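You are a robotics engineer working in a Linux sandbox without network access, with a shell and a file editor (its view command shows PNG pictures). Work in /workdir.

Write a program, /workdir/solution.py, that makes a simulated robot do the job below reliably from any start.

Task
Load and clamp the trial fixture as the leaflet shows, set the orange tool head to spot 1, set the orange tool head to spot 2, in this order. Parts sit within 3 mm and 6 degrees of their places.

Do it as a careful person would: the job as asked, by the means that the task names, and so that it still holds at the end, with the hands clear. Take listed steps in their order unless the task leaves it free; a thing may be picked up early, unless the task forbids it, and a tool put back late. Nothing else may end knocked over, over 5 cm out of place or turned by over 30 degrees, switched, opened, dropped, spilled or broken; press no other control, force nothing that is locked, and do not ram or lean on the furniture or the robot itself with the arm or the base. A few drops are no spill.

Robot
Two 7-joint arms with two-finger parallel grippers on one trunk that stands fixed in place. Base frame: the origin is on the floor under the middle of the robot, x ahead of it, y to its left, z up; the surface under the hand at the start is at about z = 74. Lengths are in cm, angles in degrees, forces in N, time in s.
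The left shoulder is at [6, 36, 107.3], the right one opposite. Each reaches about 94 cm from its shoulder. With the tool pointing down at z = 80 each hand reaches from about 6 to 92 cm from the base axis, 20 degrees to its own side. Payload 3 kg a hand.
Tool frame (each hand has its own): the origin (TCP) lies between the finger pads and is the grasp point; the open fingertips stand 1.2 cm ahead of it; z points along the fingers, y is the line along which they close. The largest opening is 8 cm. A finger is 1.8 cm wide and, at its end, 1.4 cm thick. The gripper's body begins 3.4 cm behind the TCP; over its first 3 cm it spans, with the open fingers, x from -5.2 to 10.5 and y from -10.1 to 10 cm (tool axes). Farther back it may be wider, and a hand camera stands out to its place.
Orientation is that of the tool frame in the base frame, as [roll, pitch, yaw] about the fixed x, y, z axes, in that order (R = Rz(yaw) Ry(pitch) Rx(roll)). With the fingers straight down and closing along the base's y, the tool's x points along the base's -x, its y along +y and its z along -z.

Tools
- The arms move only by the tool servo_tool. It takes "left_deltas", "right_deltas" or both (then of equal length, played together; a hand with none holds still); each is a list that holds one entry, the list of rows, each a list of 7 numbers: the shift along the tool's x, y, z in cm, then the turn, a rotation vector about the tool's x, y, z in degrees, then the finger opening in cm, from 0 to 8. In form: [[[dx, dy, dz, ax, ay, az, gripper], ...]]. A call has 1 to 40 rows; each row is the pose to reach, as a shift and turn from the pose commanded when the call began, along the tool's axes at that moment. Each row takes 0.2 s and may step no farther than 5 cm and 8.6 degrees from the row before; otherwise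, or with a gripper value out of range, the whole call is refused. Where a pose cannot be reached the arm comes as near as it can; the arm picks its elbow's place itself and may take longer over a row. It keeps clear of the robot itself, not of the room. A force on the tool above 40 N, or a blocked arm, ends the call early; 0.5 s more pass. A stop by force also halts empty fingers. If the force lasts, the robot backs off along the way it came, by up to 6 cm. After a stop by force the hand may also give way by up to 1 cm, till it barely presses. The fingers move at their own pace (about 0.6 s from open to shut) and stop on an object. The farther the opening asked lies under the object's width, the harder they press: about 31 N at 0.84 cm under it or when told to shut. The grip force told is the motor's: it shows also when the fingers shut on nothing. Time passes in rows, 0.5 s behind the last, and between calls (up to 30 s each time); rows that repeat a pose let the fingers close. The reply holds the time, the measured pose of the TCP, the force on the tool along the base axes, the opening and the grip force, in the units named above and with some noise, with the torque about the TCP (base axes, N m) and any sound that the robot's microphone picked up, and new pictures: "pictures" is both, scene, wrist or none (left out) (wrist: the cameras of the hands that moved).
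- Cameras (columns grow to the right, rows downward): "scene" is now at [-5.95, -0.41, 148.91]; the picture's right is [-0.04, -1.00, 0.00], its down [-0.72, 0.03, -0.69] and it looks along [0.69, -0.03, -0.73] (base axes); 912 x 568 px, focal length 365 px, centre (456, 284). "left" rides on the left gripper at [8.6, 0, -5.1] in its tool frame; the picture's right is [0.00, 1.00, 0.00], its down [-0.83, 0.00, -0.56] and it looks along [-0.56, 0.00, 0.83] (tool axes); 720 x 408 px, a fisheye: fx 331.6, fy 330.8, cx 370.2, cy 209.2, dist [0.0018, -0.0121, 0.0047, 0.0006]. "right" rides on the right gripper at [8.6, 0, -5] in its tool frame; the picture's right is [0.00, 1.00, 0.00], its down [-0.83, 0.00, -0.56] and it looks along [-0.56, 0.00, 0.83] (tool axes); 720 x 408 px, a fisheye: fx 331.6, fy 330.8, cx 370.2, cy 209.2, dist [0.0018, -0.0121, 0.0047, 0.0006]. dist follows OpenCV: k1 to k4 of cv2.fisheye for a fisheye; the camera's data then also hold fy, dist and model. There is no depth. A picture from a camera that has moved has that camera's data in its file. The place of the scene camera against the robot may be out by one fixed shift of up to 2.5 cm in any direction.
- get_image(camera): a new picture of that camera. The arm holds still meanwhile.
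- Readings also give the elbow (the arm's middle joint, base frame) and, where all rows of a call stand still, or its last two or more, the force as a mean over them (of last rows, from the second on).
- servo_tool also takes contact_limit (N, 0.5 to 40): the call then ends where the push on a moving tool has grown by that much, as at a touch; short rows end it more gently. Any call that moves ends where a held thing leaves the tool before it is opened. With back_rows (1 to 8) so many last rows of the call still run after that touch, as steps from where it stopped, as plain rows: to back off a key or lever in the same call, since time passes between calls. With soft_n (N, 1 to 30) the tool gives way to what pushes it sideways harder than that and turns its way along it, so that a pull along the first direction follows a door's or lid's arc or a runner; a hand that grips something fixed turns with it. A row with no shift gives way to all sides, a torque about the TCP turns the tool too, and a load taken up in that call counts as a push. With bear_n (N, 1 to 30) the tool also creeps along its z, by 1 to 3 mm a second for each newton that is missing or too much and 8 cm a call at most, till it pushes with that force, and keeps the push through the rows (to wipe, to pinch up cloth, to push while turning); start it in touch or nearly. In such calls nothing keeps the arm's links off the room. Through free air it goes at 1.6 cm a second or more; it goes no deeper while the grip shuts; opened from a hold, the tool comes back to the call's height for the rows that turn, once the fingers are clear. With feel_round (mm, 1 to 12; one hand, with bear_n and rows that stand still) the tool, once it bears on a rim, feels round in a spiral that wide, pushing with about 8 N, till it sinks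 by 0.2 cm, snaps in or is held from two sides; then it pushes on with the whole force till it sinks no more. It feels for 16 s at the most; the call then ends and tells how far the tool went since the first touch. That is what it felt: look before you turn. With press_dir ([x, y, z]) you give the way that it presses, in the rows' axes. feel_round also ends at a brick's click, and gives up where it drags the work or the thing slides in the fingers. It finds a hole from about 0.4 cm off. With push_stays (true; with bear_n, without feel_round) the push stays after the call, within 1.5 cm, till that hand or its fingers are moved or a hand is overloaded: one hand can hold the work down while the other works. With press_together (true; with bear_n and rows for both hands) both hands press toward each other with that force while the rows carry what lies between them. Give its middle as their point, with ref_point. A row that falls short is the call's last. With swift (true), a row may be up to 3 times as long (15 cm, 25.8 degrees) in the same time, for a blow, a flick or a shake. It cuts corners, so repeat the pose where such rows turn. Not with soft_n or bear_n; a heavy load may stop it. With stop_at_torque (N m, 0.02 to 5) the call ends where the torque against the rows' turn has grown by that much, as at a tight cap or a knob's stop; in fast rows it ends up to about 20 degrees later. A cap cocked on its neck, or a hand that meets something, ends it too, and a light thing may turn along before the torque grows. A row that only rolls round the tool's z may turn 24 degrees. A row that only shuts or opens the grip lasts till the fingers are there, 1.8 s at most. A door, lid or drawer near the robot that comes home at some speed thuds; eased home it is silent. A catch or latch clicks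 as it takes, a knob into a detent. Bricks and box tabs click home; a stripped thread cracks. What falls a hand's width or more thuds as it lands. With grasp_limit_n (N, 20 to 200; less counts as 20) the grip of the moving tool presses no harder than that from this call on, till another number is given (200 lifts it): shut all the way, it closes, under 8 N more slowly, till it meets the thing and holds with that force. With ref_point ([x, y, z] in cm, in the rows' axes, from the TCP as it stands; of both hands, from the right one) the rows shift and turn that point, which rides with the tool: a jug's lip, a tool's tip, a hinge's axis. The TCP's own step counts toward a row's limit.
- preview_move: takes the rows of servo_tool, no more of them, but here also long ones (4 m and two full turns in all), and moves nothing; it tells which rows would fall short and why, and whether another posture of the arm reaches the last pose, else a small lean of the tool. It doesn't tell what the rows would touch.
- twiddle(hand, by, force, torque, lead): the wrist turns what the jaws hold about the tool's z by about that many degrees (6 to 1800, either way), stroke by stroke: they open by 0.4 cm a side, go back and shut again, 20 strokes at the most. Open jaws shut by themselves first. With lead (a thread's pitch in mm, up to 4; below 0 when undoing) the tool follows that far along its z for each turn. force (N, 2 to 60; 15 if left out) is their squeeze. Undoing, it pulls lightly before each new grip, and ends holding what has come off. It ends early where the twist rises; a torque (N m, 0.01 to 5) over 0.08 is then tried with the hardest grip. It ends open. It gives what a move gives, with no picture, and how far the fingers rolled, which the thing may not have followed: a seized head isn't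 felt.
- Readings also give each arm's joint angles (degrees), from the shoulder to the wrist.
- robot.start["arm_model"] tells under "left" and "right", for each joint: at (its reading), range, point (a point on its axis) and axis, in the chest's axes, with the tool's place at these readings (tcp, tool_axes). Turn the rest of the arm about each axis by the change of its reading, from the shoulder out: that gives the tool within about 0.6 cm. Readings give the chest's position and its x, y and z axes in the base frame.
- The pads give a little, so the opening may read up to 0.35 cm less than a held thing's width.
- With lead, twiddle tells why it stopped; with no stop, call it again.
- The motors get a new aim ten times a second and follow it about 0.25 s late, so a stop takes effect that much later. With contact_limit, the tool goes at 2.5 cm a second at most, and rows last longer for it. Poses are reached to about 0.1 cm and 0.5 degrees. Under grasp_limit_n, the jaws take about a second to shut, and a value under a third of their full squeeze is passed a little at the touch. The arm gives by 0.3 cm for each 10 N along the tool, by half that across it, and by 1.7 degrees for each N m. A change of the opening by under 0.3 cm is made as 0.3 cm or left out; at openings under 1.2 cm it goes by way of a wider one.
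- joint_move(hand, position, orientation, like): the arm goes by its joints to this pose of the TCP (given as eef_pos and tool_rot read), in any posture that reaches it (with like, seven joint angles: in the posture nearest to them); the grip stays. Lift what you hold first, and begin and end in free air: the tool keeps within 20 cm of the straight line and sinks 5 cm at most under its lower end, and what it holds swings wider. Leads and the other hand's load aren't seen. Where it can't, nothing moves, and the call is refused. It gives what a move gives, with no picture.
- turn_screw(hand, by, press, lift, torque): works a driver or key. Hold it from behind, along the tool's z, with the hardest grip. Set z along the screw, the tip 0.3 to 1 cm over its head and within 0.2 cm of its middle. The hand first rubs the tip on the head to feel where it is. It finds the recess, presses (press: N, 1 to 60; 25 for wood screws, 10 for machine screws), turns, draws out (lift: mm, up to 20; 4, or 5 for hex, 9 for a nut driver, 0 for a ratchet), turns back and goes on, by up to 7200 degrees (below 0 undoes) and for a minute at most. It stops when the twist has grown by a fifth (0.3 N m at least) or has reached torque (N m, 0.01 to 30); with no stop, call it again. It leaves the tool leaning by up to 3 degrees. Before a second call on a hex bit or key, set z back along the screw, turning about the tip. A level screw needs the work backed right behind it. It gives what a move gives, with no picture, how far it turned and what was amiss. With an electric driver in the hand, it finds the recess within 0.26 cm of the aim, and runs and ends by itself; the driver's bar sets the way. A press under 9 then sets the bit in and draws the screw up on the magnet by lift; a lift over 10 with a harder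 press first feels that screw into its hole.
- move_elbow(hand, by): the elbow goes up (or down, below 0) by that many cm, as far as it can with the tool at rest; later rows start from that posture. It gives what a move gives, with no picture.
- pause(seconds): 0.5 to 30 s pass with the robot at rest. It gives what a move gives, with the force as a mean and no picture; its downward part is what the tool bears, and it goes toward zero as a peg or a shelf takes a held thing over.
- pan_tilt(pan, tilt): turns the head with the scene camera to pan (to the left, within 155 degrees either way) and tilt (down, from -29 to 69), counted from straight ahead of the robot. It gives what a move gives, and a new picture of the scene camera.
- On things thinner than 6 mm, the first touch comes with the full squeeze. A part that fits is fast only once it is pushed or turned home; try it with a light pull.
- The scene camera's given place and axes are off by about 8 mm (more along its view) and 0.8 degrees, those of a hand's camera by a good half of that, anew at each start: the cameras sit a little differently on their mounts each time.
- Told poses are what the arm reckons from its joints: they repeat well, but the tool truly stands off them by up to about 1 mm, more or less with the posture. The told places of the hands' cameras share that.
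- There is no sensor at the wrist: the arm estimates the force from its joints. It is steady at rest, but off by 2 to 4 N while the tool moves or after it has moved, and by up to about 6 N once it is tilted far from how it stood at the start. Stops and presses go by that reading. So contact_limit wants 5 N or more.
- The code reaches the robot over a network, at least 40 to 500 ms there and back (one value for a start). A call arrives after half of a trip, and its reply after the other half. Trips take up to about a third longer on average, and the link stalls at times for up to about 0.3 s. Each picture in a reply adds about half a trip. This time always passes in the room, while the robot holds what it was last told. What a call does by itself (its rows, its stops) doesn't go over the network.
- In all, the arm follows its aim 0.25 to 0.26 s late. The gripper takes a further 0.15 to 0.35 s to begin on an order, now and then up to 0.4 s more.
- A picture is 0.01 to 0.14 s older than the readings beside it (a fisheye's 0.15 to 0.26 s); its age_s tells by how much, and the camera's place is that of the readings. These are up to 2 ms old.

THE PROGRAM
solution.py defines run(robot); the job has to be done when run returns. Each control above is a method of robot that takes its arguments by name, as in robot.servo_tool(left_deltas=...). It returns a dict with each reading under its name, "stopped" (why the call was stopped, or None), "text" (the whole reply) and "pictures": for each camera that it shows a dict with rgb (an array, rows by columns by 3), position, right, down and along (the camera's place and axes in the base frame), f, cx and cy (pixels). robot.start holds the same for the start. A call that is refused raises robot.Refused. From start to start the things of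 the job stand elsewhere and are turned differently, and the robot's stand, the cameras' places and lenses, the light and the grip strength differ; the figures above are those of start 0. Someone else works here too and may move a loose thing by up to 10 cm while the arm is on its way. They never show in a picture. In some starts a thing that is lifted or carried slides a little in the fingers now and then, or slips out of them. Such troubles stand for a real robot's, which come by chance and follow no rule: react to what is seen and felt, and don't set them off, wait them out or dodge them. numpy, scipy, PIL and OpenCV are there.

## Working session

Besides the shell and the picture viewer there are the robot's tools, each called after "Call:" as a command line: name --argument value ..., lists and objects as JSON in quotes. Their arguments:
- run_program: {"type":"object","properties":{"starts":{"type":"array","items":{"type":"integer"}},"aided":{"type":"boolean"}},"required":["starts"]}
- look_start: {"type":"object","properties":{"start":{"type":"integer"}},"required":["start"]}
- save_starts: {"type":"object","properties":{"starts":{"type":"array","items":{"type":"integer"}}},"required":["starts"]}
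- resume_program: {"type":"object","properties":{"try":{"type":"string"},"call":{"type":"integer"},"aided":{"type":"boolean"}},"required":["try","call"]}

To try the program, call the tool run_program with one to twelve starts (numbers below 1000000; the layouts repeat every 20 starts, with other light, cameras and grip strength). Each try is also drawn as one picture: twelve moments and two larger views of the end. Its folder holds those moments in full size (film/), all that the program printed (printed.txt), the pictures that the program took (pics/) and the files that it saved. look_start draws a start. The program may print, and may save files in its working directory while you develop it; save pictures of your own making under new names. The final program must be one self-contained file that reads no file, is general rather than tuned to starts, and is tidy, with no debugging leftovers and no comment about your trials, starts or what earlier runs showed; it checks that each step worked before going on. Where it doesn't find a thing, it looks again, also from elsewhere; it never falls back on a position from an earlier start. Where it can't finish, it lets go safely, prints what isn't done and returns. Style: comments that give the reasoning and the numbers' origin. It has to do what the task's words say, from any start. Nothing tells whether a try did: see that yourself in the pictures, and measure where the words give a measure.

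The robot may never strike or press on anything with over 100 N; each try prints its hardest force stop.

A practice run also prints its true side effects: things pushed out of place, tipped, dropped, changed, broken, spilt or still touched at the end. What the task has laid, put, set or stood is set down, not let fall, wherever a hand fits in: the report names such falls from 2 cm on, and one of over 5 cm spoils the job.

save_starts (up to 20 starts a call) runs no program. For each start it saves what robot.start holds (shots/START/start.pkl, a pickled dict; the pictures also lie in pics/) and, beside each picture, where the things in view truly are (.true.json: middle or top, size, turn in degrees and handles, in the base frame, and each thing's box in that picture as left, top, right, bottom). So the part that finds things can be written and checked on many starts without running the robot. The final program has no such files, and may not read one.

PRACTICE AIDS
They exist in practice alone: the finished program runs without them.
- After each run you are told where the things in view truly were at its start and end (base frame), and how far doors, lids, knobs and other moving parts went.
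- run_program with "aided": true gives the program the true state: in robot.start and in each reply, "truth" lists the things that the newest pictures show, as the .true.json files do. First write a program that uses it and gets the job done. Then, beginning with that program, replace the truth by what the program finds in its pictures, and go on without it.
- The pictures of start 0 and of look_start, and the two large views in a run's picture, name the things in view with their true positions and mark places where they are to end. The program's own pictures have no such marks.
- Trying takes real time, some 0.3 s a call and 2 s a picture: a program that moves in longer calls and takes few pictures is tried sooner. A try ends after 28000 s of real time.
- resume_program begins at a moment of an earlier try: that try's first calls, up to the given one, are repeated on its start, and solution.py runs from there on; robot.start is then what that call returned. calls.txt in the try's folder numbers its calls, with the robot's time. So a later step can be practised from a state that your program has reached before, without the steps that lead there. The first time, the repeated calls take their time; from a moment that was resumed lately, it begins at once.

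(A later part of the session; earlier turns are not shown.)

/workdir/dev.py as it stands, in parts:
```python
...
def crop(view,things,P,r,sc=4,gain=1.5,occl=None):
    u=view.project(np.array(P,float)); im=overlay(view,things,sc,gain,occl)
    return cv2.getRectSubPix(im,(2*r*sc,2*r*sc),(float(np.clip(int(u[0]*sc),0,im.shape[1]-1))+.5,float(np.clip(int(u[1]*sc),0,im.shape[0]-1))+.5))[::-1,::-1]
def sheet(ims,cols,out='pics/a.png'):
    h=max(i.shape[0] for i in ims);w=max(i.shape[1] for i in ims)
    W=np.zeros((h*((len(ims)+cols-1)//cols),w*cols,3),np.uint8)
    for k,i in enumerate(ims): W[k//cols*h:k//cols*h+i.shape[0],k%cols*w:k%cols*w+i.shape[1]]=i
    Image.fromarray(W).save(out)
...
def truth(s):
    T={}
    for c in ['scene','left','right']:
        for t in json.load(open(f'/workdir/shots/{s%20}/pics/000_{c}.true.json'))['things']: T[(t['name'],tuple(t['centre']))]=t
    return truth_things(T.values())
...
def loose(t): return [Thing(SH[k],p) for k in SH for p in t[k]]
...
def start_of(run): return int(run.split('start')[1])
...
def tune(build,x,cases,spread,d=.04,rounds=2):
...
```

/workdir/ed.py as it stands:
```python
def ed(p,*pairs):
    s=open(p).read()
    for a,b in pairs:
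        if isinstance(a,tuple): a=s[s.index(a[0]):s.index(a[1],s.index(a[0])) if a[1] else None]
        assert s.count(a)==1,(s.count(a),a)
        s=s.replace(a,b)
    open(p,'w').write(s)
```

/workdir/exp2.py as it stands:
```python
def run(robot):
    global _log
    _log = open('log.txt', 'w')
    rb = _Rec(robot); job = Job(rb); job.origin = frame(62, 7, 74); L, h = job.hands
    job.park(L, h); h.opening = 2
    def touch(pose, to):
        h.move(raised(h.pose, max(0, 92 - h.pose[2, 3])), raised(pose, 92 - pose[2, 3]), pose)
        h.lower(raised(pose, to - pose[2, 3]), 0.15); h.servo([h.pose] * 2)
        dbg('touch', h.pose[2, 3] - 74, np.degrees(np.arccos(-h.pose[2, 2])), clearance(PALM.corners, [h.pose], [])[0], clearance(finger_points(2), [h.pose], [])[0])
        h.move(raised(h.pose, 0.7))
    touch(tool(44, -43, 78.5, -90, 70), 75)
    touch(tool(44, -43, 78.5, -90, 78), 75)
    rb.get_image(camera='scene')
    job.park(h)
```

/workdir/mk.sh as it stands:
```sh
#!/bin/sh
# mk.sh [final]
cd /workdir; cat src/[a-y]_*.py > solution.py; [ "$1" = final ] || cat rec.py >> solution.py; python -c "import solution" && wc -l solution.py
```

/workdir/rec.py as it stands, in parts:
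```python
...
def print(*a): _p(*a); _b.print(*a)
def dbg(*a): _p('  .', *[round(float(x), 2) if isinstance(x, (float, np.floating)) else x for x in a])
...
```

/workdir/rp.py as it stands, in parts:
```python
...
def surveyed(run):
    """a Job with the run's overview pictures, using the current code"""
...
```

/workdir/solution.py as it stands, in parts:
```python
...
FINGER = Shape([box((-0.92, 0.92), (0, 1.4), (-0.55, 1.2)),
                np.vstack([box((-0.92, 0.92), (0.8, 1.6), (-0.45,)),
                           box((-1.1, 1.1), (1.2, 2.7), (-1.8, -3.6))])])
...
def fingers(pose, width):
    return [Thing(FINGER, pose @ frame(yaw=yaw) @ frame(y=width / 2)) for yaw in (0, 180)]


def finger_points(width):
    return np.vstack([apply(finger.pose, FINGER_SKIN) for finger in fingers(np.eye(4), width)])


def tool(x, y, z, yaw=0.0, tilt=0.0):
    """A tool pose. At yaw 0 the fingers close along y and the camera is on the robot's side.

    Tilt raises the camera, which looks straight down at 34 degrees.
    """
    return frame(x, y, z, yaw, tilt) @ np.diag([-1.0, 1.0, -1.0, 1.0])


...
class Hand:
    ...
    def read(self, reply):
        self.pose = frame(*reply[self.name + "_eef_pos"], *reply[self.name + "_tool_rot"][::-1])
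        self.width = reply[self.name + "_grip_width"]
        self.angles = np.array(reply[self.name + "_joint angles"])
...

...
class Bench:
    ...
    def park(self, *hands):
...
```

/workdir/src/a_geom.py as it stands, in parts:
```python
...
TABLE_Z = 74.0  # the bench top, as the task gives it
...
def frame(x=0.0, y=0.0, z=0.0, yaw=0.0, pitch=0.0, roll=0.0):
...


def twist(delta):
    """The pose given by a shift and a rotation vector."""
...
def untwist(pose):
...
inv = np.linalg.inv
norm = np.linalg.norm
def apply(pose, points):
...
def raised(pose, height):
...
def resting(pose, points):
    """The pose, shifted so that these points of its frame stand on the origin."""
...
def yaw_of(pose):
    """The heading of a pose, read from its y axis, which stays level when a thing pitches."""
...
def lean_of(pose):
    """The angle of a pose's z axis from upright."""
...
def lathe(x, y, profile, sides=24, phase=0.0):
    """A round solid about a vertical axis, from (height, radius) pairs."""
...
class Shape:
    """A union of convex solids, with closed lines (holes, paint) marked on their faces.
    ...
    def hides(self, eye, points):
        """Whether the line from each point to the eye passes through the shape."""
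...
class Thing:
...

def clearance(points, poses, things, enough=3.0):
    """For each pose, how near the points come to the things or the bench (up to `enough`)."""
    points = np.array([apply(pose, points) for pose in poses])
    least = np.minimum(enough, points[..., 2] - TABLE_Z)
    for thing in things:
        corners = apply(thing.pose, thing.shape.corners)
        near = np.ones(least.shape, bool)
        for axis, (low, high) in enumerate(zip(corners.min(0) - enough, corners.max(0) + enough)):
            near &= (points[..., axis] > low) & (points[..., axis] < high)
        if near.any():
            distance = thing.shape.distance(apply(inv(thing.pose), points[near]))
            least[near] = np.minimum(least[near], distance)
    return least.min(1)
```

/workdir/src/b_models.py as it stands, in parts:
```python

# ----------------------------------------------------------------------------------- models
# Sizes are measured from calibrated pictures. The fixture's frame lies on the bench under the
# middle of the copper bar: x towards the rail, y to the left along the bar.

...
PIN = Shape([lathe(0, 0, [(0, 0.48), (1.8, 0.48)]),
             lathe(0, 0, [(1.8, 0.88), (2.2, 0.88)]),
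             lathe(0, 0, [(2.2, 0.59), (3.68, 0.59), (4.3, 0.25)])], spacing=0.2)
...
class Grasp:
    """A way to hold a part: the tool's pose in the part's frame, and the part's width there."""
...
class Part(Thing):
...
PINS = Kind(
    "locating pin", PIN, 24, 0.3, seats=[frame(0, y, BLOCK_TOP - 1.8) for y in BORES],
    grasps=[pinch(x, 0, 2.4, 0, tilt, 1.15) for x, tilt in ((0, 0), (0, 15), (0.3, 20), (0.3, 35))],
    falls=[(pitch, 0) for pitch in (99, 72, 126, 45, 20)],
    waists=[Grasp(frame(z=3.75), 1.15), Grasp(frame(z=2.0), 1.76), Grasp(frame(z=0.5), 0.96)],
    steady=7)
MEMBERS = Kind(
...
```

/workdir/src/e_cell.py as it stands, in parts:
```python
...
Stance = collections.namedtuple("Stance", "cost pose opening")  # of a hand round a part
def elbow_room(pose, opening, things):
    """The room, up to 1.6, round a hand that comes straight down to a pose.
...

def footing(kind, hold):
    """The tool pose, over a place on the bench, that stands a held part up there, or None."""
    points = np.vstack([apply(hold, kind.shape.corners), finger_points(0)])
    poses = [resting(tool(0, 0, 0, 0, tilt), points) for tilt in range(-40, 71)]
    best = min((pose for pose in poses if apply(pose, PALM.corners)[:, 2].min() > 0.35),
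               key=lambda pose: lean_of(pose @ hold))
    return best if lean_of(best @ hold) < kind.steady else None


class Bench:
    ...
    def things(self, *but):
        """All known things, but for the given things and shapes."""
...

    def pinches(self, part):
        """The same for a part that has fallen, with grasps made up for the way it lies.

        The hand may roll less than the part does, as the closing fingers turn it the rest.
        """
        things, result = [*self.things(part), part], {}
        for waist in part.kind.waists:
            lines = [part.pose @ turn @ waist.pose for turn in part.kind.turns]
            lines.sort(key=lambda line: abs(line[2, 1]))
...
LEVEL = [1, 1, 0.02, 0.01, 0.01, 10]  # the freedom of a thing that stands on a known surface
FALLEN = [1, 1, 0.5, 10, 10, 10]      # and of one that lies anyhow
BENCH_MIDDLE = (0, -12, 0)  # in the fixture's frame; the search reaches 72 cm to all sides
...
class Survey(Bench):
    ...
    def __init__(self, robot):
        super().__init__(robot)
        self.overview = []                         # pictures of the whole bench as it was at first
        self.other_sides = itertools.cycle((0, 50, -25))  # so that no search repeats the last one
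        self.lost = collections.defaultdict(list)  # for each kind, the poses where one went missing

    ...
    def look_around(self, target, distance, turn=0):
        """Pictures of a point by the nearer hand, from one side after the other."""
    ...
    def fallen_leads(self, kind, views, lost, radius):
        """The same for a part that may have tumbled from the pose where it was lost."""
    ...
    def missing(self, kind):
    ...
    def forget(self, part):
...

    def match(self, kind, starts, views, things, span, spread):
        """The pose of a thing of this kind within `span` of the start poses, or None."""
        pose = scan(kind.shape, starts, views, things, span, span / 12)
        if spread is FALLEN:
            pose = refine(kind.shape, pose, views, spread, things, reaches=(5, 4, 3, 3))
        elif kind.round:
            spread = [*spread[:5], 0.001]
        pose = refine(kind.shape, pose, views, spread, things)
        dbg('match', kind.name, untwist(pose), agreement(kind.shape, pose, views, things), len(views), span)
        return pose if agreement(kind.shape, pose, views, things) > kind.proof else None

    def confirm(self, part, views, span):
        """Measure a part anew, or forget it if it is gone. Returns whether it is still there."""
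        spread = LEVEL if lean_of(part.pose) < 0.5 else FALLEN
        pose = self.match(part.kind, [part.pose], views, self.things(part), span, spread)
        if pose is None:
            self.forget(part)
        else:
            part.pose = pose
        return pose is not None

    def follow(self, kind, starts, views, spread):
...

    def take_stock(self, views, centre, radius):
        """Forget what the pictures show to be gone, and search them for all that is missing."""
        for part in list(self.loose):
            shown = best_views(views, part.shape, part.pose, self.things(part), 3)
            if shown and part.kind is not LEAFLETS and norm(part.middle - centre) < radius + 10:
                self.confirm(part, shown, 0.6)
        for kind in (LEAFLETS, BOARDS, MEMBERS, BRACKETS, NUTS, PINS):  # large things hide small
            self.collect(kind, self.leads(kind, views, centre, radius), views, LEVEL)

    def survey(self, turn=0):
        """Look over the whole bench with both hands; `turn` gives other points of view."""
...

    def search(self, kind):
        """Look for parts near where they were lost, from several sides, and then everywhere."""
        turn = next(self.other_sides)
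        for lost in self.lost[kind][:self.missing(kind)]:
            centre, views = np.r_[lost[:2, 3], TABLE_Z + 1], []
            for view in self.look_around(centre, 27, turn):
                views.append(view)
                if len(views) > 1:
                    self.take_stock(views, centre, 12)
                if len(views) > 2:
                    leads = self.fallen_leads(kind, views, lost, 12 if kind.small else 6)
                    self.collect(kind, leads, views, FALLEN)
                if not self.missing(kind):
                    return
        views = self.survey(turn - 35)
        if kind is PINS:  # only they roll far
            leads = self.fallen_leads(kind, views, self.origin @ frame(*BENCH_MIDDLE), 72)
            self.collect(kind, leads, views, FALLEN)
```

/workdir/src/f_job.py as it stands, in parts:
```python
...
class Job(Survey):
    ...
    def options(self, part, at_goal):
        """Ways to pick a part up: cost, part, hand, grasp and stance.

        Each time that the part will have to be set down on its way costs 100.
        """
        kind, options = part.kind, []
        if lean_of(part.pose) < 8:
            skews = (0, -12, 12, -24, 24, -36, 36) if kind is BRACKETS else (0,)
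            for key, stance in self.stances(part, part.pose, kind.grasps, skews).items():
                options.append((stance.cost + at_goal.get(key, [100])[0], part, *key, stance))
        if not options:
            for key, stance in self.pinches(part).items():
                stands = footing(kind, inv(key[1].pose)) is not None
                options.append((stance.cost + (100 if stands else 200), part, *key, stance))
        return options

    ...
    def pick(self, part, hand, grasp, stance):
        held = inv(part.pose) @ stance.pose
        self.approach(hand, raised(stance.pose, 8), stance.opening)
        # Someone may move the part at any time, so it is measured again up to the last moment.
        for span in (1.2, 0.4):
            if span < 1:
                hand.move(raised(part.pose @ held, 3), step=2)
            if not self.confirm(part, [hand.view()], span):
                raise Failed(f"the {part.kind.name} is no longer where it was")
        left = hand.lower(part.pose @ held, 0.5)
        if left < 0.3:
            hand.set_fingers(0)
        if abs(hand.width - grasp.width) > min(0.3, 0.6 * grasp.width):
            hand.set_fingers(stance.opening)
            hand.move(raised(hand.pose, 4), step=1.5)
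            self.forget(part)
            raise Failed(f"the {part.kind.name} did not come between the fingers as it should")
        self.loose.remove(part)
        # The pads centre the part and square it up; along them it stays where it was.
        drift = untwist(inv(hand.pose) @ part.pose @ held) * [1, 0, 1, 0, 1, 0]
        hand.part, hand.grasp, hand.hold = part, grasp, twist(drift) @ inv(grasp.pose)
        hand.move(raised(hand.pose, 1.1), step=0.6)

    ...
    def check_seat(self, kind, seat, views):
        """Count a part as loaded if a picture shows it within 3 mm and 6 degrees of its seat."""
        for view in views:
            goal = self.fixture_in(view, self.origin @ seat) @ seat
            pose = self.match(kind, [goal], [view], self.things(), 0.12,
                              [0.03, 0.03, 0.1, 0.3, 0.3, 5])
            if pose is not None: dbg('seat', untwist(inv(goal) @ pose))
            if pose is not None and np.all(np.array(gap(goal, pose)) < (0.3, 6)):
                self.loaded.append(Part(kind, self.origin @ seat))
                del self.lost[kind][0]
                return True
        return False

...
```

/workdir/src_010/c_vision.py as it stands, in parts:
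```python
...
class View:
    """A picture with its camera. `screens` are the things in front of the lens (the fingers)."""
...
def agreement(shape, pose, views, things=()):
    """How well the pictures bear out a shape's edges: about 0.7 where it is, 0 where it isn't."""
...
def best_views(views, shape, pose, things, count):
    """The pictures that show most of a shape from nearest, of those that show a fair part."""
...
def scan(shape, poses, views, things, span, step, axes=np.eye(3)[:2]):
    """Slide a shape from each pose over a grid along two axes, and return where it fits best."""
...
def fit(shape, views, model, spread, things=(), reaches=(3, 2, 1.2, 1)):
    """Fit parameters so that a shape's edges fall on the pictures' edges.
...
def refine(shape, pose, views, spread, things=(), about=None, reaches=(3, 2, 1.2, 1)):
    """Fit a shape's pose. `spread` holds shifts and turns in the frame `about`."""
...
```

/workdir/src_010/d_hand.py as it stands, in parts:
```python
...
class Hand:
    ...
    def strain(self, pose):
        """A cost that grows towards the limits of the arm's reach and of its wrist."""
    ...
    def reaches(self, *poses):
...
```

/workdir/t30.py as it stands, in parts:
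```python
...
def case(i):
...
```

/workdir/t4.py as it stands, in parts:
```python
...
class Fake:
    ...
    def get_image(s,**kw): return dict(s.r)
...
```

```bash
cd /workdir && export OMP_NUM_THREADS=1; (nohup python t30.py $(seq 0 18) > o1 2>&1 &) ; (nohup python t30.py $(seq 19 39) > o2 2>&1 &); sleep 560; cat o1 o2
```

```text
0 start61 locating pin 20s [ 6.7 12.2  2.4] err [ 0.   0.  -0.1] lean 97/101 a0.37 1 205 w1.15 t20 r0 0s
1 start61 locating pin NOT FOUND 102
2 start61 cross member 30s [5.1 0.2 4. ] err [-0.1  0.   1.4] lean 16/179 a0.62 34 102 w0.24 t0 r10 6s
3 start63 locating pin 33s [-12.1  -5.    0.8] err [ 0.1  0.1 -0.1] lean 98/101 a0.38 0 [] 0s
4 start63 locating pin NOT FOUND 96
5 start63 cross member 73s [4.3 0.3 3.9] err [0.  0.1 0. ] lean 24/25 a0.78 54 103 w0.24 t0 r10 5s
6 start65 locating pin 16s [ 5.6 14.   2.5] err [-0.1 -0.   0. ] lean 98/101 a0.33 0 [] 0s
7 start65 locating pin 17s [ 5.5 -5.3  2.3] err [-0.1 -0.  -0.2] lean 106/101 a0.38 3 205 w1.76 t20 r0 0s
8 start65 cross member 2s [ -3.6 -21.7   0.8] err [0. 0. 0.] lean 0/0 a0.75 34 102 w0.24 t0 r-0 0s
9 start65 seat bracket 35s [0.1 6.4 6.2] err [-0.1  0.   0. ] lean 0/0 a0.70 22 101 w0.23 t35 r0 1s
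10 start67 locating pin 20s [ 5.3 21.3  2.5] err [-0.  0. -0.] lean 97/101 a0.33 0 [] 0s
11 start67 locating pin 17s [-1.6 -1.3  4.8] err [ 0.  -0.  -0.1] lean 99/101 a0.45 12 202 w1.76 t0 r0 1s
12 start67 cross member 24s [5.6 4.7 2.5] err [ 0.1 -0.1  0. ] lean 0/0 a0.78 0 [] 1s
13 start68 locating pin NOT FOUND 47
19 start76 locating pin NOT FOUND 99
20 start76 locating pin 118s [-5.3  6.6  6.7] err [-1.3 15.7  4.2] lean 19/101 a0.33 1 103 w1.15 t40 r0 0s
21 start76 cross member 2s [ -0.4 -25.3   0.8] err [ 0.1 -0.1 -0. ] lean 0/0 a0.62 34 100 w5.6 t-0 r-0 0s
22 start76 cross member 2s [ -0.3 -25.2   0.8] err [0.1 0.  0. ] lean 0/0 a0.74 34 100 w5.6 t0 r0 0s
23 start76 seat bracket 2s [-13.3  26.2   2. ] err [ 0. -0. -0.] lean 0/0 a0.78 140 101 w0.23 t-0 r-0 2s
24 start76 seat bracket 118s [0.9 6.7 7. ] err [ 0.  -0.  -0.1] lean 28/28 a0.83 17 104 w0.23 t0 r-10 2s
25 start76 seat bracket 2s [-18.8   7.5   2. ] err [ 0.1 -0.  -0. ] lean 0/0 a0.77 64 101 w0.23 t18 r-0 1s
26 start76 seat bracket 113s [0.7 6.6 7.6] err [ 0.1  0.1 -0.1] lean 23/20 a0.73 30 103 w0.23 t0 r-10 1s
27 start76 weld nut 1s [-17.1   0.9   0.5] err [ 0.  -0.1 -0. ] lean 0/0 a0.73 2 102 w1.9 t-0 r-0 0s
28 start76 weld nut 2s [  2.  -20.8   0.5] err [ 0.   0.1 -0. ] lean 0/0 a0.62 2 101 w1.9 t-0 r-0 0s
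29 start76 weld nut 1s [-17.  -16.8   0.5] err [-0.  -0.1 -0. ] lean 0/0 a0.67 2 100 w1.9 t-0 r-0 0s
30 start76 weld nut 1s [-17.  -17.    0.5] err [ 0.1 -0.1 -0. ] lean 0/0 a0.67 2 100 w1.9 t-0 r-0 0s
31 start76 weld nut 1s [-17.  -17.    0.5] err [ 0.1 -0.1 -0. ] lean 0/0 a0.67 2 100 w1.9 t-0 r-0 0s
32 start76 weld nut 17s [ -6.5 -14.    2.6] err [ 0. -0. -0.] lean 35/36 a0.55 8 103 w2.1 t0 r-20 1s
33 start76 weld nut 2s [ -0.5 -11.1   4.7] err [ 0.1 -0.  -0. ] lean 0/0 a0.58 0 [] 0s
34 start76 weld nut 2s [  2.1 -20.9   0.5] err [-0.  -0.1 -0. ] lean 0/0 a0.66 2 101 w1.9 t0 r-0 0s
35 start76 weld nut 2s [ 0.3 -6.7  4.7] err [ 0.   0.1 -0. ] lean 0/0 a0.59 0 [] 0s
36 start78 locating pin 1s [-11.2 -12.9   2.2] err [-0.1 -0.   0. ] lean 0/0 a0.51 8 100 w1.15 t0 r-0 0s
37 start78 locating pin 1s [-1.9  8.9  6.1] err [-0.1  0.  -0.1] lean 0/0 a0.51 7 101 w1.15 t20 r0 0s
```

```bash
cd /workdir && sleep 200; tail -n +15 o1; tail -n +20 o2; cat > t31.py <<'E'
from t30 import *
ims=[]
for i in (0,1,3,4,6,13,19):
    c,job,V=case(i); th=job.things()
    t=min([x for x in c['truth'] if 'pin' in x['name'] and x['tilt']>50],key=lambda x:norm(x['centre']-c['centre']))
    S=[frame(*t['centre'],y,t['tilt'])@frame(z=-2.15) for y in range(0,360,6)]
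    sh=best_views(V,PIN,S[0],th,3); p=scan(PIN,S,sh,th,.3,.05); q=refine(PIN,p,sh,[.1,.1,.05,.1,.1,5],th)
    print(i,apply(inv(job.origin),t['centre']),[round(agreement(PIN,q,[v],th),2) for v in sh])
    ims+=[crop(v,[Thing(PIN,q)] if k!=1 else [],t['centre'],36,3,gain=1.3,occl=th) for k,v in enumerate(V)]
sheet(ims,6)
E
python t31.py
```

```text
14 start68 locating pin 13s [-14.9  -8.9   0.8] err [-0.1 -0.1 -0. ] lean 96/101 a0.34 0 [] 0s
15 start68 cross member 26s [ 5.4 -9.5  2.9] err [-0.  -0.  -0.1] lean 3/2 a0.69 0 [] 2s
16 start70 locating pin 20s [ 1.3 19.9  2.4] err [-0.1 -0.  -0. ] lean 99/101 a0.41 0 [] 0s
17 start70 locating pin 16s [  8.6 -27.8   0.7] err [ 0.  -0.1 -0.2] lean 103/101 a0.41 27 202 w1.76 t0 r0 0s
18 start70 cross member 43s [6.3 0.1 4.7] err [-0.6  0.1  1.3] lean 25/158 a0.49 90 102 w0.24 t0 r20 4s
38 start78 locating pin NOT FOUND 81
39 start78 cross member 149s [4.1 0.3 3.7] err [-0.  0. -0.] lean 157/153 a0.66 0 [] 3s
0 [ 6.69 12.18  2.45] [np.float64(0.33), np.float64(0.4), np.float64(0.32)]
1 [ -0.88 -18.02   2.15] [np.float64(0.25), np.float64(0.27), np.float64(0.31)]
3 [-12.13  -5.08   0.89] [np.float64(0.26), np.float64(0.43), np.float64(0.39)]
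4 [  8.79 -18.84   0.89] [np.float64(0.24), np.float64(0.16), np.float64(0.23)]
6 [ 5.72 14.01  2.49] [np.float64(0.32), np.float64(0.36), np.float64(0.22)]
13 [-14.8   -8.84   0.84] [np.float64(0.16), np.float64(0.26), np.float64(0.35)]
19 [-3.97 -9.06  2.51] [np.float64(0.34), np.float64(0.36), np.float64(0.43)]
```

View /workdir/pics/a.png

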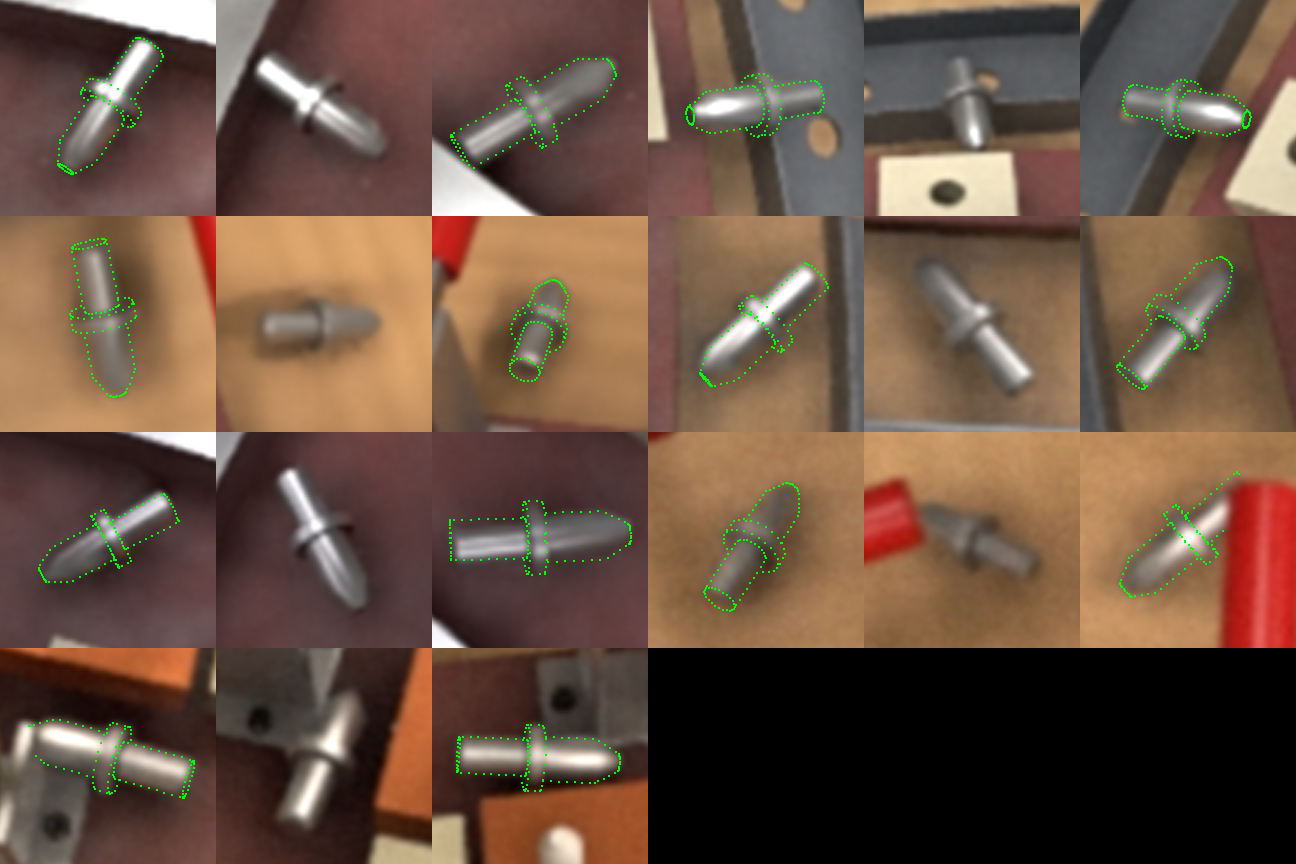

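```bash
cd /workdir && cat > t32.py <<'E'
from t30 import *
cases=[]
for i in (0,1,3,4,6,7,10,11,13,14,16,17,19,38):
    c,job,V=case(i); th=[t for t in job.things() if getattr(t,'kind',0) is not PINS]
    t=min([x for x in c['truth'] if 'pin' in x['name'] and x['tilt']>50],key=lambda x:norm(x['centre']-c['centre'])) 
    S=[frame(*t['centre'],y,t['tilt'])@frame(z=-2.15) for y in range(0,360,6)]
    sh=best_views(V,PIN,S[0],th,3); p=scan(PIN,S,sh,th,.3,.05); q=refine(PIN,p,sh,[.1,.1,.05,.1,.1,5],th)
    for v in sh: v._fields={0:v._fields[0]}
    cases.append((q,sh,th))
up=[]
for run in ('009_start51','009_start53','009_start44'):
    job=surveyed(run); th=job.things()
    for p in truth(start_of(run))['pin']:
        sh=best_views(job.overview,PIN,p,th,4); up.append((refine(PIN,p,sh,[1,1,.02,.01,.01,.001],th),sh,th))
o=View.outline
def outline(s,shape,pose,things=()):
    e=o(s,shape,pose,things)
    if getattr(shape,'outer',0) and len(e):
        eye=apply(inv(pose),s.pose[:3,3]); far=shape.middle+(shape.middle-eye)*20
        e=e[~shape.hides(far,e[:,:3])]
    return e
View.outline=outline
def build(a,z0,z1,r,b,z2,r3,r4,mode=0):
    s=Shape([lathe(0,0,[(0,a),(z0,a)]),lathe(0,0,[(z0,r),(z1,r)]),lathe(0,0,[(z1,b),(z2,b),((z2+4.3)/2+.1,r3),(4.3,r4)])],spacing=.2)
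    if mode: s.smooth[:]=True
    s.outer=mode==2; return s
def sc(s):
    f=lambda cs,sp:np.array([agreement(s,refine(s,p,V,sp,th),V,th) for p,V,th in cs])
    print(f(cases,[.1,.1,.05,.1,.1,5]),f(up,[1,1,.02,.01,.01,.001]),flush=True)
sc(PIN)
x=[.48,1.8,2.15,.88,.59,3.2,.47,.22]
for m in (0,1,2): sc(build(*x,m))
x=tune(lambda *x:build(*x,2),x,cases,[.1,.1,.05,.1,.1,5],rounds=2)
for m in (0,1,2): sc(build(*x,m))
E
timeout 570 python t32.py
```

```text
[0.36 0.3  0.38 0.22 0.33 0.41 0.34 0.43 0.28 0.18 0.42 0.44 0.41 0.29] [0.39 0.28 0.35 0.42 0.62 0.34]
[0.38 0.3  0.39 0.22 0.35 0.43 0.35 0.42 0.27 0.19 0.43 0.44 0.42 0.31] [0.39 0.28 0.34 0.41 0.61 0.33]
[0.37 0.32 0.41 0.24 0.35 0.42 0.37 0.48 0.29 0.2  0.46 0.45 0.46 0.39] [0.37 0.33 0.39 0.43 0.58 0.33]
[0.47 0.32 0.41 0.28 0.4  0.49 0.46 0.48 0.36 0.25 0.5  0.55 0.55 0.45] [0.39 0.43 0.47 0.48 0.5  0.31]
[0.48, 1.8, 2.15, 0.88, 0.59, 3.2, 0.494, 0.169] 1.167
[0.48, 1.78, 2.15, 0.865, 0.573, 3.196, 0.494, 0.169] 1.151
[0.38 0.32 0.38 0.23 0.35 0.44 0.36 0.43 0.27 0.19 0.44 0.45 0.42 0.31] [0.37 0.28 0.34 0.4  0.6  0.33]
[0.39 0.33 0.41 0.25 0.36 0.44 0.38 0.49 0.29 0.21 0.47 0.45 0.46 0.39] [0.35 0.33 0.39 0.42 0.58 0.33]
[0.48 0.32 0.41 0.29 0.41 0.5  0.48 0.48 0.36 0.25 0.52 0.55 0.55 0.45] [0.36 0.43 0.46 0.46 0.49 0.32]
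```

```bash
cd /workdir && cat > t33.py <<'E'
from t30 import *
mode=int(sys.argv[1])
o=View.outline
def outline(s,shape,pose,things=()):
    e=o(s,shape,pose,things)
    if getattr(shape,'outer',0) and len(e):
        eye=apply(inv(pose),s.pose[:3,3]); far=shape.middle+(shape.middle-eye)*20
        e=e[~shape.hides(far,e[:,:3])]
    return e
View.outline=outline
s=Shape([lathe(0,0,[(0,.48),(1.8,.48)]),lathe(0,0,[(1.8,.88),(2.15,.88)]),lathe(0,0,[(2.15,.58),(3.2,.58),(3.85,.49),(4.3,.18)])],spacing=.2)
if mode: s.smooth[:]=True
s.outer=mode==2; PINS.shape=s; PINS.proof=.15
for i in (0,1,3,4,6,7,10,11,13,14,16,17,19,20,38):
    c,job,V=case(i); th=job.things(); F=[]; t0=time.time()
    T=[x['centre'] for x in c['truth'] if 'pin' in x['name']]
    for st in next(job.fallen_leads(PINS,V,frame(*c['centre']),12)):
        sh=best_views(V,s,st[0],[],3); p=scan(s,st,sh,th,3.3,.275)
        if agreement(s,p,sh,th)<.1: continue
        sh=best_views(V,s,p,th,4)
        if len(sh)<2: continue
        p=job.match(PINS,[p],sh,th,1,FALLEN)
        if p is None: continue
        a=agreement(s,p,sh,th); b=agreement(s,p,best_views(job.overview,s,p,th,3),th)
        F.append(tuple(np.round([a-b,a,clearance(PINS.skin,[p],th)[0],min(norm(apply(p,s.middle)-t) for t in T)],2).tolist()))
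    F.sort(reverse=True)
    print(i,round(time.time()-t0),'true',[f for f in F if f[3]<.8][:1],'false',[f for f in F if f[3]>2.5 and abs(f[2])<.3][:2],flush=True)
E
export OMP_NUM_THREADS=1; (timeout 560 python t33.py 1 > o1 2>&1 &) ; timeout 560 python t33.py 2 > o2 2>&1; sleep 15; cat o1 o2
```

```text
0 14 true [(0.41, 0.38, 0.02, 0.08)] false [(0.09, 0.17, -0.08, 12.83)]
1 13 true [(0.34, 0.3, -0.38, 0.48)] false [(0.28, 0.26, -0.13, 12.0), (0.14, 0.16, 0.12, 2.92)]
3 14 true [(0.26, 0.3, -0.04, 0.16)] false [(0.17, 0.18, -0.0, 12.22), (0.17, 0.17, -0.06, 2.53)]
4 12 true [(0.18, 0.21, -0.2, 0.3)] false [(0.04, 0.21, -0.1, 13.16), (0.04, 0.18, -0.08, 10.03)]
6 12 true [(0.36, 0.37, 0.02, 0.12)] false [(0.43, 0.3, -0.14, 14.3), (0.18, 0.16, 0.04, 17.83)]
7 15 true [(0.33, 0.34, -0.35, 0.46)] false [(0.18, 0.18, -0.12, 8.81), (0.13, 0.18, 0.09, 7.19)]
10 13 true [(0.37, 0.37, -0.05, 0.09)] false [(0.08, 0.16, 0.02, 23.64)]
11 12 true [(0.39, 0.48, 0.06, 0.13)] false []
13 8 true [(0.28, 0.27, -0.09, 0.14)] false []
14 10 true [(0.4, 0.4, -0.04, 0.14)] false [(0.05, 0.18, -0.03, 14.43)]
16 14 true [(0.46, 0.45, -0.01, 0.15)] false [(0.22, 0.16, -0.11, 9.75), (0.13, 0.23, -0.25, 14.33)]
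17 11 true [(0.41, 0.4, -0.08, 0.13)] false [(0.13, 0.19, 0.18, 12.13), (0.1, 0.21, -0.12, 11.45)]
19 15 true [(0.32, 0.32, -0.31, 0.41)] false [(0.09, 0.21, -0.12, 14.77), (0.04, 0.17, 0.16, 11.58)]
20 16 true [] false [(0.18, 0.2, -0.14, 14.93), (0.17, 0.21, -0.27, 18.94)]
38 15 true [(0.39, 0.39, -0.1, 0.13)] false [(0.14, 0.17, -0.05, 5.04)]
0 14 true [(0.49, 0.45, -0.39, 0.4)] false [(0.11, 0.22, -0.21, 6.98)]
1 12 true [] false [(0.19, 0.24, 0.24, 5.05), (0.17, 0.24, -0.06, 13.59)]
3 14 true [(0.36, 0.42, 0.05, 0.34)] false [(0.1, 0.22, -0.16, 22.1), (0.06, 0.19, -0.11, 19.95)]
4 11 true [(0.27, 0.24, -0.25, 0.7)] false [(0.24, 0.19, -0.24, 15.08), (0.11, 0.27, -0.04, 12.96)]
6 12 true [(0.42, 0.43, 0.03, 0.12)] false [(0.46, 0.32, -0.13, 14.29), (0.08, 0.29, -0.28, 10.8)]
7 12 true [(0.41, 0.41, -0.5, 0.52)] false [(0.28, 0.28, -0.15, 8.88), (0.25, 0.25, 0.2, 16.3)]
10 13 true [(0.44, 0.42, 0.04, 0.04)] false [(0.12, 0.22, 0.13, 11.41), (0.12, 0.16, -0.03, 18.13)]
11 12 true [(0.34, 0.32, -0.46, 0.58)] false []
13 8 true [(0.38, 0.35, -0.04, 0.09)] false []
14 9 true [(0.44, 0.42, -0.0, 0.13)] false [(0.08, 0.21, 0.04, 5.34), (0.06, 0.15, -0.12, 11.7)]
16 14 true [(0.47, 0.46, -0.06, 0.09)] false [(0.07, 0.2, -0.06, 14.54), (0.06, 0.17, -0.22, 11.35)]
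17 12 true [(0.46, 0.45, -0.07, 0.19)] false [(0.21, 0.28, -0.21, 11.73), (0.19, 0.28, -0.14, 13.46)]
19 13 true [(0.43, 0.46, -0.01, 0.12)] false [(0.11, 0.28, -0.11, 12.84), (0.07, 0.26, -0.23, 14.15)]
20 14 true [(0.35, 0.36, -0.7, 0.64)] false [(0.24, 0.33, -0.11, 12.24), (0.19, 0.19, -0.07, 13.27)]
38 16 true [(0.45, 0.45, -0.11, 0.11)] false [(0.11, 0.23, -0.07, 10.94), (0.01, 0.23, -0.0, 9.02)]
```

```bash
cd /workdir && python - <<'E'
s=open('exp2.py').read()
s=s[:s.index('    touch(tool(44')].replace('h.opening = 2','h.opening = 8').replace('finger_points(2)','np.vstack([apply(f.pose, FINGER.corners) for f in fingers(np.eye(4), h.width)])')+'''    for roll, z in ((0, 76), (20, 77.6), (45, 79.2)): touch(frame(44, -44, z, 0, 0, roll) @ tool(0, 0, 0), z - 2)
    touch(frame(44, -44, 76.2, 0, 0, 0) @ tool(0, 0, 0, 0, 30), 75)
    rb.get_image(camera='scene')
    job.park(h)
'''
open('exp2.py','w').write(s)
E
./mk.sh && cat exp2.py >> solution.py
```

```text
1592 solution.py
```

Call:
run_program --starts '[0]' --aided true

```text
start 0: the program ran to its end; ended at 48 s after 23 calls; force stops 1, the hardest at 40 N; side effects: none; picture: runs/013_start0/film.png
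truly, at the start (base frame, cm): locating pin middle [55.5, -11.3, 76.1], turned 45.0 degrees; seat bracket middle [70.3, 47.2, 76.0], turned 104.0 degrees; locating pin middle [44.0, -9.3, 76.1], turned -70.0 degrees; seat bracket middle [47.1, 29.3, 76.0], turned 127.0 degrees; short cross member middle [59.1, -18.7, 74.8], turned 3.0 degrees; black weld nut middle [56.2, -31.3, 77.1], turned -75.0 degrees; black weld nut middle [57.7, -37.1, 77.1], turned -58.0 degrees; black weld nut middle [61.9, -29.7, 77.1], turned -41.0 degrees; black weld nut middle [63.5, -35.5, 77.1], turned -24.0 degrees; orange tool head middle [69.5, 32.5, 84.5], slid to 0.0 (shut 0.0, open 34.5); left toggle clamp middle [53.5, 13.5, 81.8], turned to 85.0 degrees (shut 0.0, open 85.0); right toggle clamp middle [53.5, 0.5, 81.8], turned to 85.0 degrees (shut 0.0, open 85.0); grey parts board middle [62.7, -32.6, 75.3], turned -75.0 degrees
truly, at the end (base frame, cm): locating pin middle [55.5, -11.3, 76.1], turned 45.0 degrees; seat bracket middle [70.3, 47.2, 76.0], turned 104.0 degrees; locating pin middle [44.0, -9.3, 76.1], turned -70.0 degrees; seat bracket middle [47.1, 29.3, 76.0], turned 127.0 degrees; short cross member middle [59.1, -18.7, 74.8], turned 3.0 degrees; black weld nut middle [56.2, -31.3, 77.1], turned -75.0 degrees; black weld nut middle [57.7, -37.1, 77.1], turned -58.0 degrees; black weld nut middle [61.9, -29.7, 77.1], turned -41.0 degrees; black weld nut middle [63.5, -35.5, 77.1], turned -24.0 degrees; orange tool head middle [69.5, 32.5, 84.5], slid to 0.0 (shut 0.0, open 34.5); grey parts board middle [62.7, -32.6, 75.3], turned -75.0 degrees
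truly, parts that move: orange tool head slides from 0 (shut) to 345 (open) mm: 0 at the start, 0 to 0 on the way, 0 at the end; left toggle clamp turns from 0 (shut) to 85 (open) degrees: 85 at the start, 85 to 85 on the way, 85 at the end; right toggle clamp turns from 0 (shut) to 85 (open) degrees: 85 at the start, 85 to 85 on the way, 85 at the end
```

```bash
cd /workdir && grep -B1 '\. touch' runs/013_start0/log.txt | cut -c1-170; tail -3 runs/013_start0/printed.txt
```

```text
   # 7 16.0 r [43.94, -44.0, 75.17] [-180.0, -0.1, 180.0] w 8.0 f [-1.2, -0.4, 0.7] j [-17, 22, 2, 154, -12, 4, -3]  
  . touch 1.17 0.1 3.0 -0.03
--
   # 11 24.3 r [43.99, -43.99, 76.99] [159.9, -0.1, -179.8] w 8.0 f [0.6, 0.1, -0.9] j [-19, 19, 5, 149, 46, 25, -58]  
  . touch 2.99 20.1 2.98 0.01
--
   # 15 32.7 r [44.04, -43.97, 78.66] [134.9, 0.0, 179.8] w 7.98 f [-0.5, -0.7, 0.9] j [-21, 22, -4, 140, 54, 56, -72]  
  . touch 4.66 45.1 0.47 -0.0
--
   # 19 41.9 r [43.96, -44.01, 75.5] [179.8, -29.9, -179.7] w 8.0 f [-0.6, -0.7, 1.8] j [-11, 27, 1, 135, -7, 48, -4]  
  . touch 1.5 29.9 2.72 -0.02
```

```bash
cd /workdir && ./lg.sh 013_start0 'passed its limit' 2 1; python - <<'E'
from ed import ed
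ed('src/e_cell.py',
(('    def pinches(self','\n\n# ------'),'''    def pinches(self, part, turns):
        """The same for a part that has fallen, with grasps made up for the way it lies.

        The hand may be turned off a waist's line by `turns`, and rolled otherwise than that line:
        the closing fingers bring the part round.
        """
        things, result = self.things(part), {}
        for waist in part.kind.waists:
            lines = np.array([part.pose @ turn @ waist.pose @ frame(yaw=half)
                              for turn in part.kind.turns for half in (0, 180)])
            lines = lines[norm((lines - lines[0])[:, :3, 3], axis=1) < 0.01]
            slopes = abs(lines[:, 2, 1])
            level = lines[slopes < min(0.75, slopes.min() + (0.001 if part.kind.round else 0.4))]
            yaws = {round(yaw_of(line) + turn) % 360 for line in level for turn in turns}
            for yaw, roll in itertools.product(sorted(yaws), range(-30, 31, 10)):
                axes = frame(*lines[0, :3, 3], yaw, 0, roll)
                line = lines[(lines[:, :3, 1] @ axes[:3, 1]).argmax()]
                swing = np.cross(axes[:3, :3].T @ line[:3, 1], [0, 1, 0])
                skew = np.degrees(np.arcsin(min(1, norm(swing))))
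                if skew > min(50, 90 / waist.width, 200 / max(part.kind.size) + abs(roll) + 10):
                    continue
                squared = (axes @ twist([0, 0, 0, *swing * skew / (norm(swing) + 1e-9)])
                           @ inv(axes) @ part.pose)
                for tilt in (-30, -15, 0, 20, 40):
                    stance = straddle(part, axes @ tool(0, 0, 0.3, 0, tilt), waist.width, things)
                    if stance is None:
                        continue
                    grasp = Grasp(inv(squared) @ stance.pose, waist.width)
                    cost = stance.cost + waist.cost + skew / 10 + (abs(tilt) + abs(roll)) / 40
                    for hand in self.hands:
                        if hand.reaches(stance.pose, raised(stance.pose, 10)):
                            result[hand, grasp] = stance._replace(cost=cost + hand.strain(stance.pose))
        return result
'''),
('''def footing(kind''','''def straddle(part, pose, width, things):
    """The stance, at most 0.8 above a pose, in which the fingers go deepest round a part."""
    poses = [raised(pose, height) for height in np.arange(0, 0.81, 0.05)]
    for opening in np.minimum(8, width + np.arange(0.6, 4, 0.3)):
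        tips = finger_points(opening)
        play = clearance(tips, [raised(pose, height) for height in (0.4, 1.2, 3)], [part], floor=0)
        if play.min() > (0.18 if opening == 8 else 0.27):
            free = clearance(tips, poses, things, 0.2) > 0.07
            room = elbow_room(poses[free.argmax()], opening, [part, *things]) if free.any() else 0
            cost = 3 * (1.6 - room) ** 2 + free.argmax() / 10
            return Stance(cost, poses[free.argmax()], opening) if room > 0.5 else None
    return None


def footing(kind'''),
(('    def match(self, kind','    def confirm'),'''    def match(self, kind, starts, views, things, span, spread):
        """A thing of this kind fitted within `span` of the start poses: its agreement and pose."""
        pose = scan(kind.shape, starts, views, things, span, span / 12)
        if spread is FALLEN:
            # The height of a small part is better known from what it rests on than it is seen.
            spread = [*spread[:2], 0.005 if kind.small else spread[2], *spread[3:]]
            cameras = [view.pose for view in views]
            place, start = pose @ inv(resting(pose, kind.shape.corners)), pose

            def model(x):
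                turned = resting(twist([0, 0, 0, *x[3:]]) @ start, kind.shape.corners)
                return frame(*x[:3]) @ place @ turned, cameras

            pose = model(fit(kind.shape, views, model, spread, things, (4, 3, 3, 2, 2, 1.2, 1)))[0]
        else:
            spread = [*spread[:5], 0.001 if kind.round else spread[5]]
            pose = refine(kind.shape, pose, views, spread, things)
        dbg('match', kind.name, untwist(pose), agreement(kind.shape, pose, views, things), len(views), span)
        return agreement(kind.shape, pose, views, things), pose

'''),
(('        pose = self.match(part.kind, [part.pose]','    def take_stock'),'''        score, pose = self.match(part.kind, [part.pose], views, self.things(part), span, spread)
        if score > part.kind.proof:
            part.pose = pose
        else:
            self.forget(part)
        return score > part.kind.proof

    def follow(self, kind, starts, views, spread):
        """Follow up a lead. Returns the agreement and the pose, if there is anything to it."""
        shape, things = kind.shape, self.things()
        shown = best_views(views, shape, starts[len(starts) // 2], things, 3)
        if len(views) <= 3:
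            shown = views
        pose = scan(shape, starts, shown, things, 3.3, 0.275)
        if agreement(shape, pose, shown, things) < 0.1:
            return None
        shown = best_views(views, shape, pose, things, 4)
        if len(shown) < (2 if kind.small else 1):  # in one picture any screw looks like a pin
            return None
        score, pose = self.match(kind, [pose], shown, things, 1, spread)
        if spread is FALLEN:  # edges that were there before it fell are not its own
            before = best_views(self.overview, shape, pose, things, 3)
            score -= max(0, agreement(shape, pose, before, things) - 0.05)
        # A real part rests on something and reaches into nothing.
        rests = not kind.seats or abs(clearance(kind.skin, [pose], things)[0]) < 0.3
        return (score, pose) if rests and score > 0.6 * kind.proof else None

    def candidates(self, kind, batches, views, spread):
        """New parts that the leads seem to show, with their agreement, while any is missing."""
        seen = []
        for leads in batches if self.missing(kind) else ():
            found = filter(None, [self.follow(kind, starts, views, spread) for starts in leads])
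            for score, pose in sorted(found, key=lambda find: -find[0]):
                part = Part(kind, pose)
                others = self.loose + self.loaded + [other for best, other in seen if best > score]
                if all(norm(part.middle - other.middle) > min(kind.size[:2]) * 0.9
                       for other in others if other.kind is kind):
                    seen.append((score, part))
                    dbg('found', kind.name, part.middle, yaw_of(pose), lean_of(pose), score)
                    yield score, part
                    if not self.missing(kind):
                        return

    def collect(self, kind, batches, views, spread):
        for score, part in self.candidates(kind, batches, views, spread):
            if score > kind.proof:
                self.loose.append(part)

'''),
(('    def search(self, kind',None),'''    def examine(self, kind, candidates):
        """Look closely at the likeliest candidates, and try each way that a part can lie there."""
        for _, part in itertools.islice(candidates, 3):
            views = list(self.look_around(part.middle, 15 + max(kind.size) / 3, self.turn))
            self.collect(kind, self.leads(kind, views, part.middle, 0), views, LEVEL)
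            lost = frame(*part.middle, yaw_of(part.pose))
            self.collect(kind, [sum(self.fallen_leads(kind, views, lost, 0), [])], views, FALLEN)

    def search(self, kind):
        """Look for parts near where they were lost, from several sides, and then everywhere."""
        self.turn = {0: 50, 50: -25, -25: 0}[self.turn]  # so that no search repeats the last one
        for lost in self.lost[kind][:self.missing(kind)]:
            centre, views = np.r_[lost[:2, 3], TABLE_Z + 1], []
            for view in self.look_around(centre, 27, self.turn):
                views.append(view)
                if len(views) > 1:
                    self.take_stock(views, centre, 12)
                if len(views) > 2:
                    leads = self.fallen_leads(kind, views, lost, 12 if kind.small else 6)
                    self.examine(kind, self.candidates(kind, leads, views, FALLEN))
                if not self.missing(kind):
                    return
        views, middle = self.survey(self.turn - 35), self.origin @ frame(*BENCH_MIDDLE)
        leads = self.leads(kind, views, middle[:3, 3], 72)
        self.examine(kind, self.candidates(kind, leads, views, LEVEL))
        if kind is PINS:  # only they roll far
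            leads = self.fallen_leads(kind, views, middle, 72)
            self.examine(kind, self.candidates(kind, leads, views, FALLEN))
'''),
('''        self.other_sides = itertools.cycle((0, 50, -25))  # so that no search repeats the last one
''','''        self.turn = -25                            # how the last search's views were turned
'''))
ed('src/a_geom.py',
('def clearance(points, poses, things, enough=3.0):','def clearance(points, poses, things, enough=3.0, floor=TABLE_Z):'),
('points[..., 2] - TABLE_Z)','points[..., 2] - floor)'))
ed('src/b_models.py',
('(99, 72, 126, 45, 20)','(101, 75, 126, 48, 22)'),
('''Grasp(frame(z=2.0), 1.76), Grasp(frame(z=0.5), 0.96)],
    steady=7)''','''Grasp(frame(z=2.0), 1.76), Grasp(frame(z=0.5), 0.96),
            Grasp(frame(z=2.15, roll=90), 4.3, 2)], steady=7)'''))
ed('src/f_job.py',
('''        if not options:
            for key, stance in self.pinches(part).items():
''','''        for turns in ((0,), (-16, 16), (-48, -32, 32, 48)):
            for key, stance in self.pinches(part, turns).items() if not options else ():
'''),
('''            pose = self.match(kind, [goal], [view], self.things(), 0.12,
                              [0.03, 0.03, 0.1, 0.3, 0.3, 5])
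            if pose is not None: dbg('seat', untwist(inv(goal) @ pose))
            if pose is not None and''','''            score, pose = self.match(kind, [goal], [view], self.things(), 0.12,
                                     [0.03, 0.03, 0.1, 0.3, 0.3, 5])
            dbg('seat', untwist(inv(goal) @ pose), score)
            if score > kind.proof and'''),
('''        if abs(hand.width - grasp.width) > min(0.3, 0.6 * grasp.width):
''','''        play = 0.3 if grasp in part.kind.grasps else 0.6  # a fallen part may stay a little askew
        if left >= 0.3 or not -min(play, 0.6 * grasp.width) < hand.width - grasp.width < play:
'''))
E
export OMP_NUM_THREADS=1; (nohup python t30.py $(seq 0 7) $(seq 10 14) > o1 2>&1 &) ; (nohup python t30.py $(seq 15 20) 24 26 32 33 35 38 39 > o2 2>&1 &); sleep 570; cat o1 o2
```

```text
 # 4 9.0 r [39.94,-56.01,105.95] [179.9,0.0,180.0] w 8.0 f [0.6,0.3,1.3] 
 # 5 12.7 r [43.93,-43.99,75.98] [-180.0,-0.1,180.0] w 8.0 f [-0.2,0.5,0.6] 
 # 6 14.9 r [43.94,-44.0,75.18] [-180.0,-0.1,179.9] w 8.0 f [-0.8,-0.3,0.8] cl=6 row 8 the force on the tool passed its limit at 40 N (the readings are from after the stop) 
 # 7 16.0 r [43.94,-44.0,75.17] [-180.0,-0.1,180.0] w 8.0 f [-1.2,-0.4,0.7] 
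0 start61 locating pin 24s [ 6.7 12.1  2.5] err [ 0.  -0.1  0. ] lean 101/101 a0.37 3 203 w1.76 t0 r0 4s
1 start61 locating pin NOT FOUND 47
2 start61 cross member 55s [5.3 0.1 3.5] err [ 0.1 -0.1  1. ] lean 161/179 a0.56 0 [] 5s
3 start63 locating pin 24s [-12.   -5.    0.9] err [ 0.1  0.1 -0. ] lean 99/101 a0.38 0 [] 7s
4 start63 locating pin NOT FOUND 61
5 start63 cross member 147s [4.3 0.3 3.9] err [0.  0.1 0. ] lean 24/25 a0.78 14 104 w0.24 t-0 r-10 3s
6 start65 locating pin NOT FOUND 75
7 start65 locating pin 31s [ 5.7 -5.4  2.5] err [ 0.1 -0.1 -0. ] lean 93/101 a0.31 9 204 w0.96 t0 r10 4s
10 start67 locating pin 32s [ 5.3 21.3  2.5] err [-0. -0. -0.] lean 96/101 a0.34 0 [] 25s
15 start68 cross member 47s [ 5.4 -9.5  2.9] err [ 0.  -0.  -0.1] lean 3/2 a0.69 0 [] 13s
16 start70 locating pin 23s [ 1.3 19.9  2.5] err [-0.1 -0.  -0. ] lean 97/101 a0.40 1 206 w1.15 t0 r10 12s
17 start70 locating pin NOT FOUND 39
18 start70 cross member 52s [26.4 -7.6  0.8] err [19.6 -7.6 -2.6] lean 0/158 a0.57 0 [] 12s
19 start76 locating pin 40s [-4.  -9.   2.5] err [-0.1  0.1 -0. ] lean 92/101 a0.34 0 [] 25s
20 start76 locating pin NOT FOUND 74
24 start76 seat bracket 173s [0.9 6.7 7. ] err [ 0.  -0.  -0.1] lean 28/28 a0.83 25 104 w0.23 t0 r-10 2s
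```

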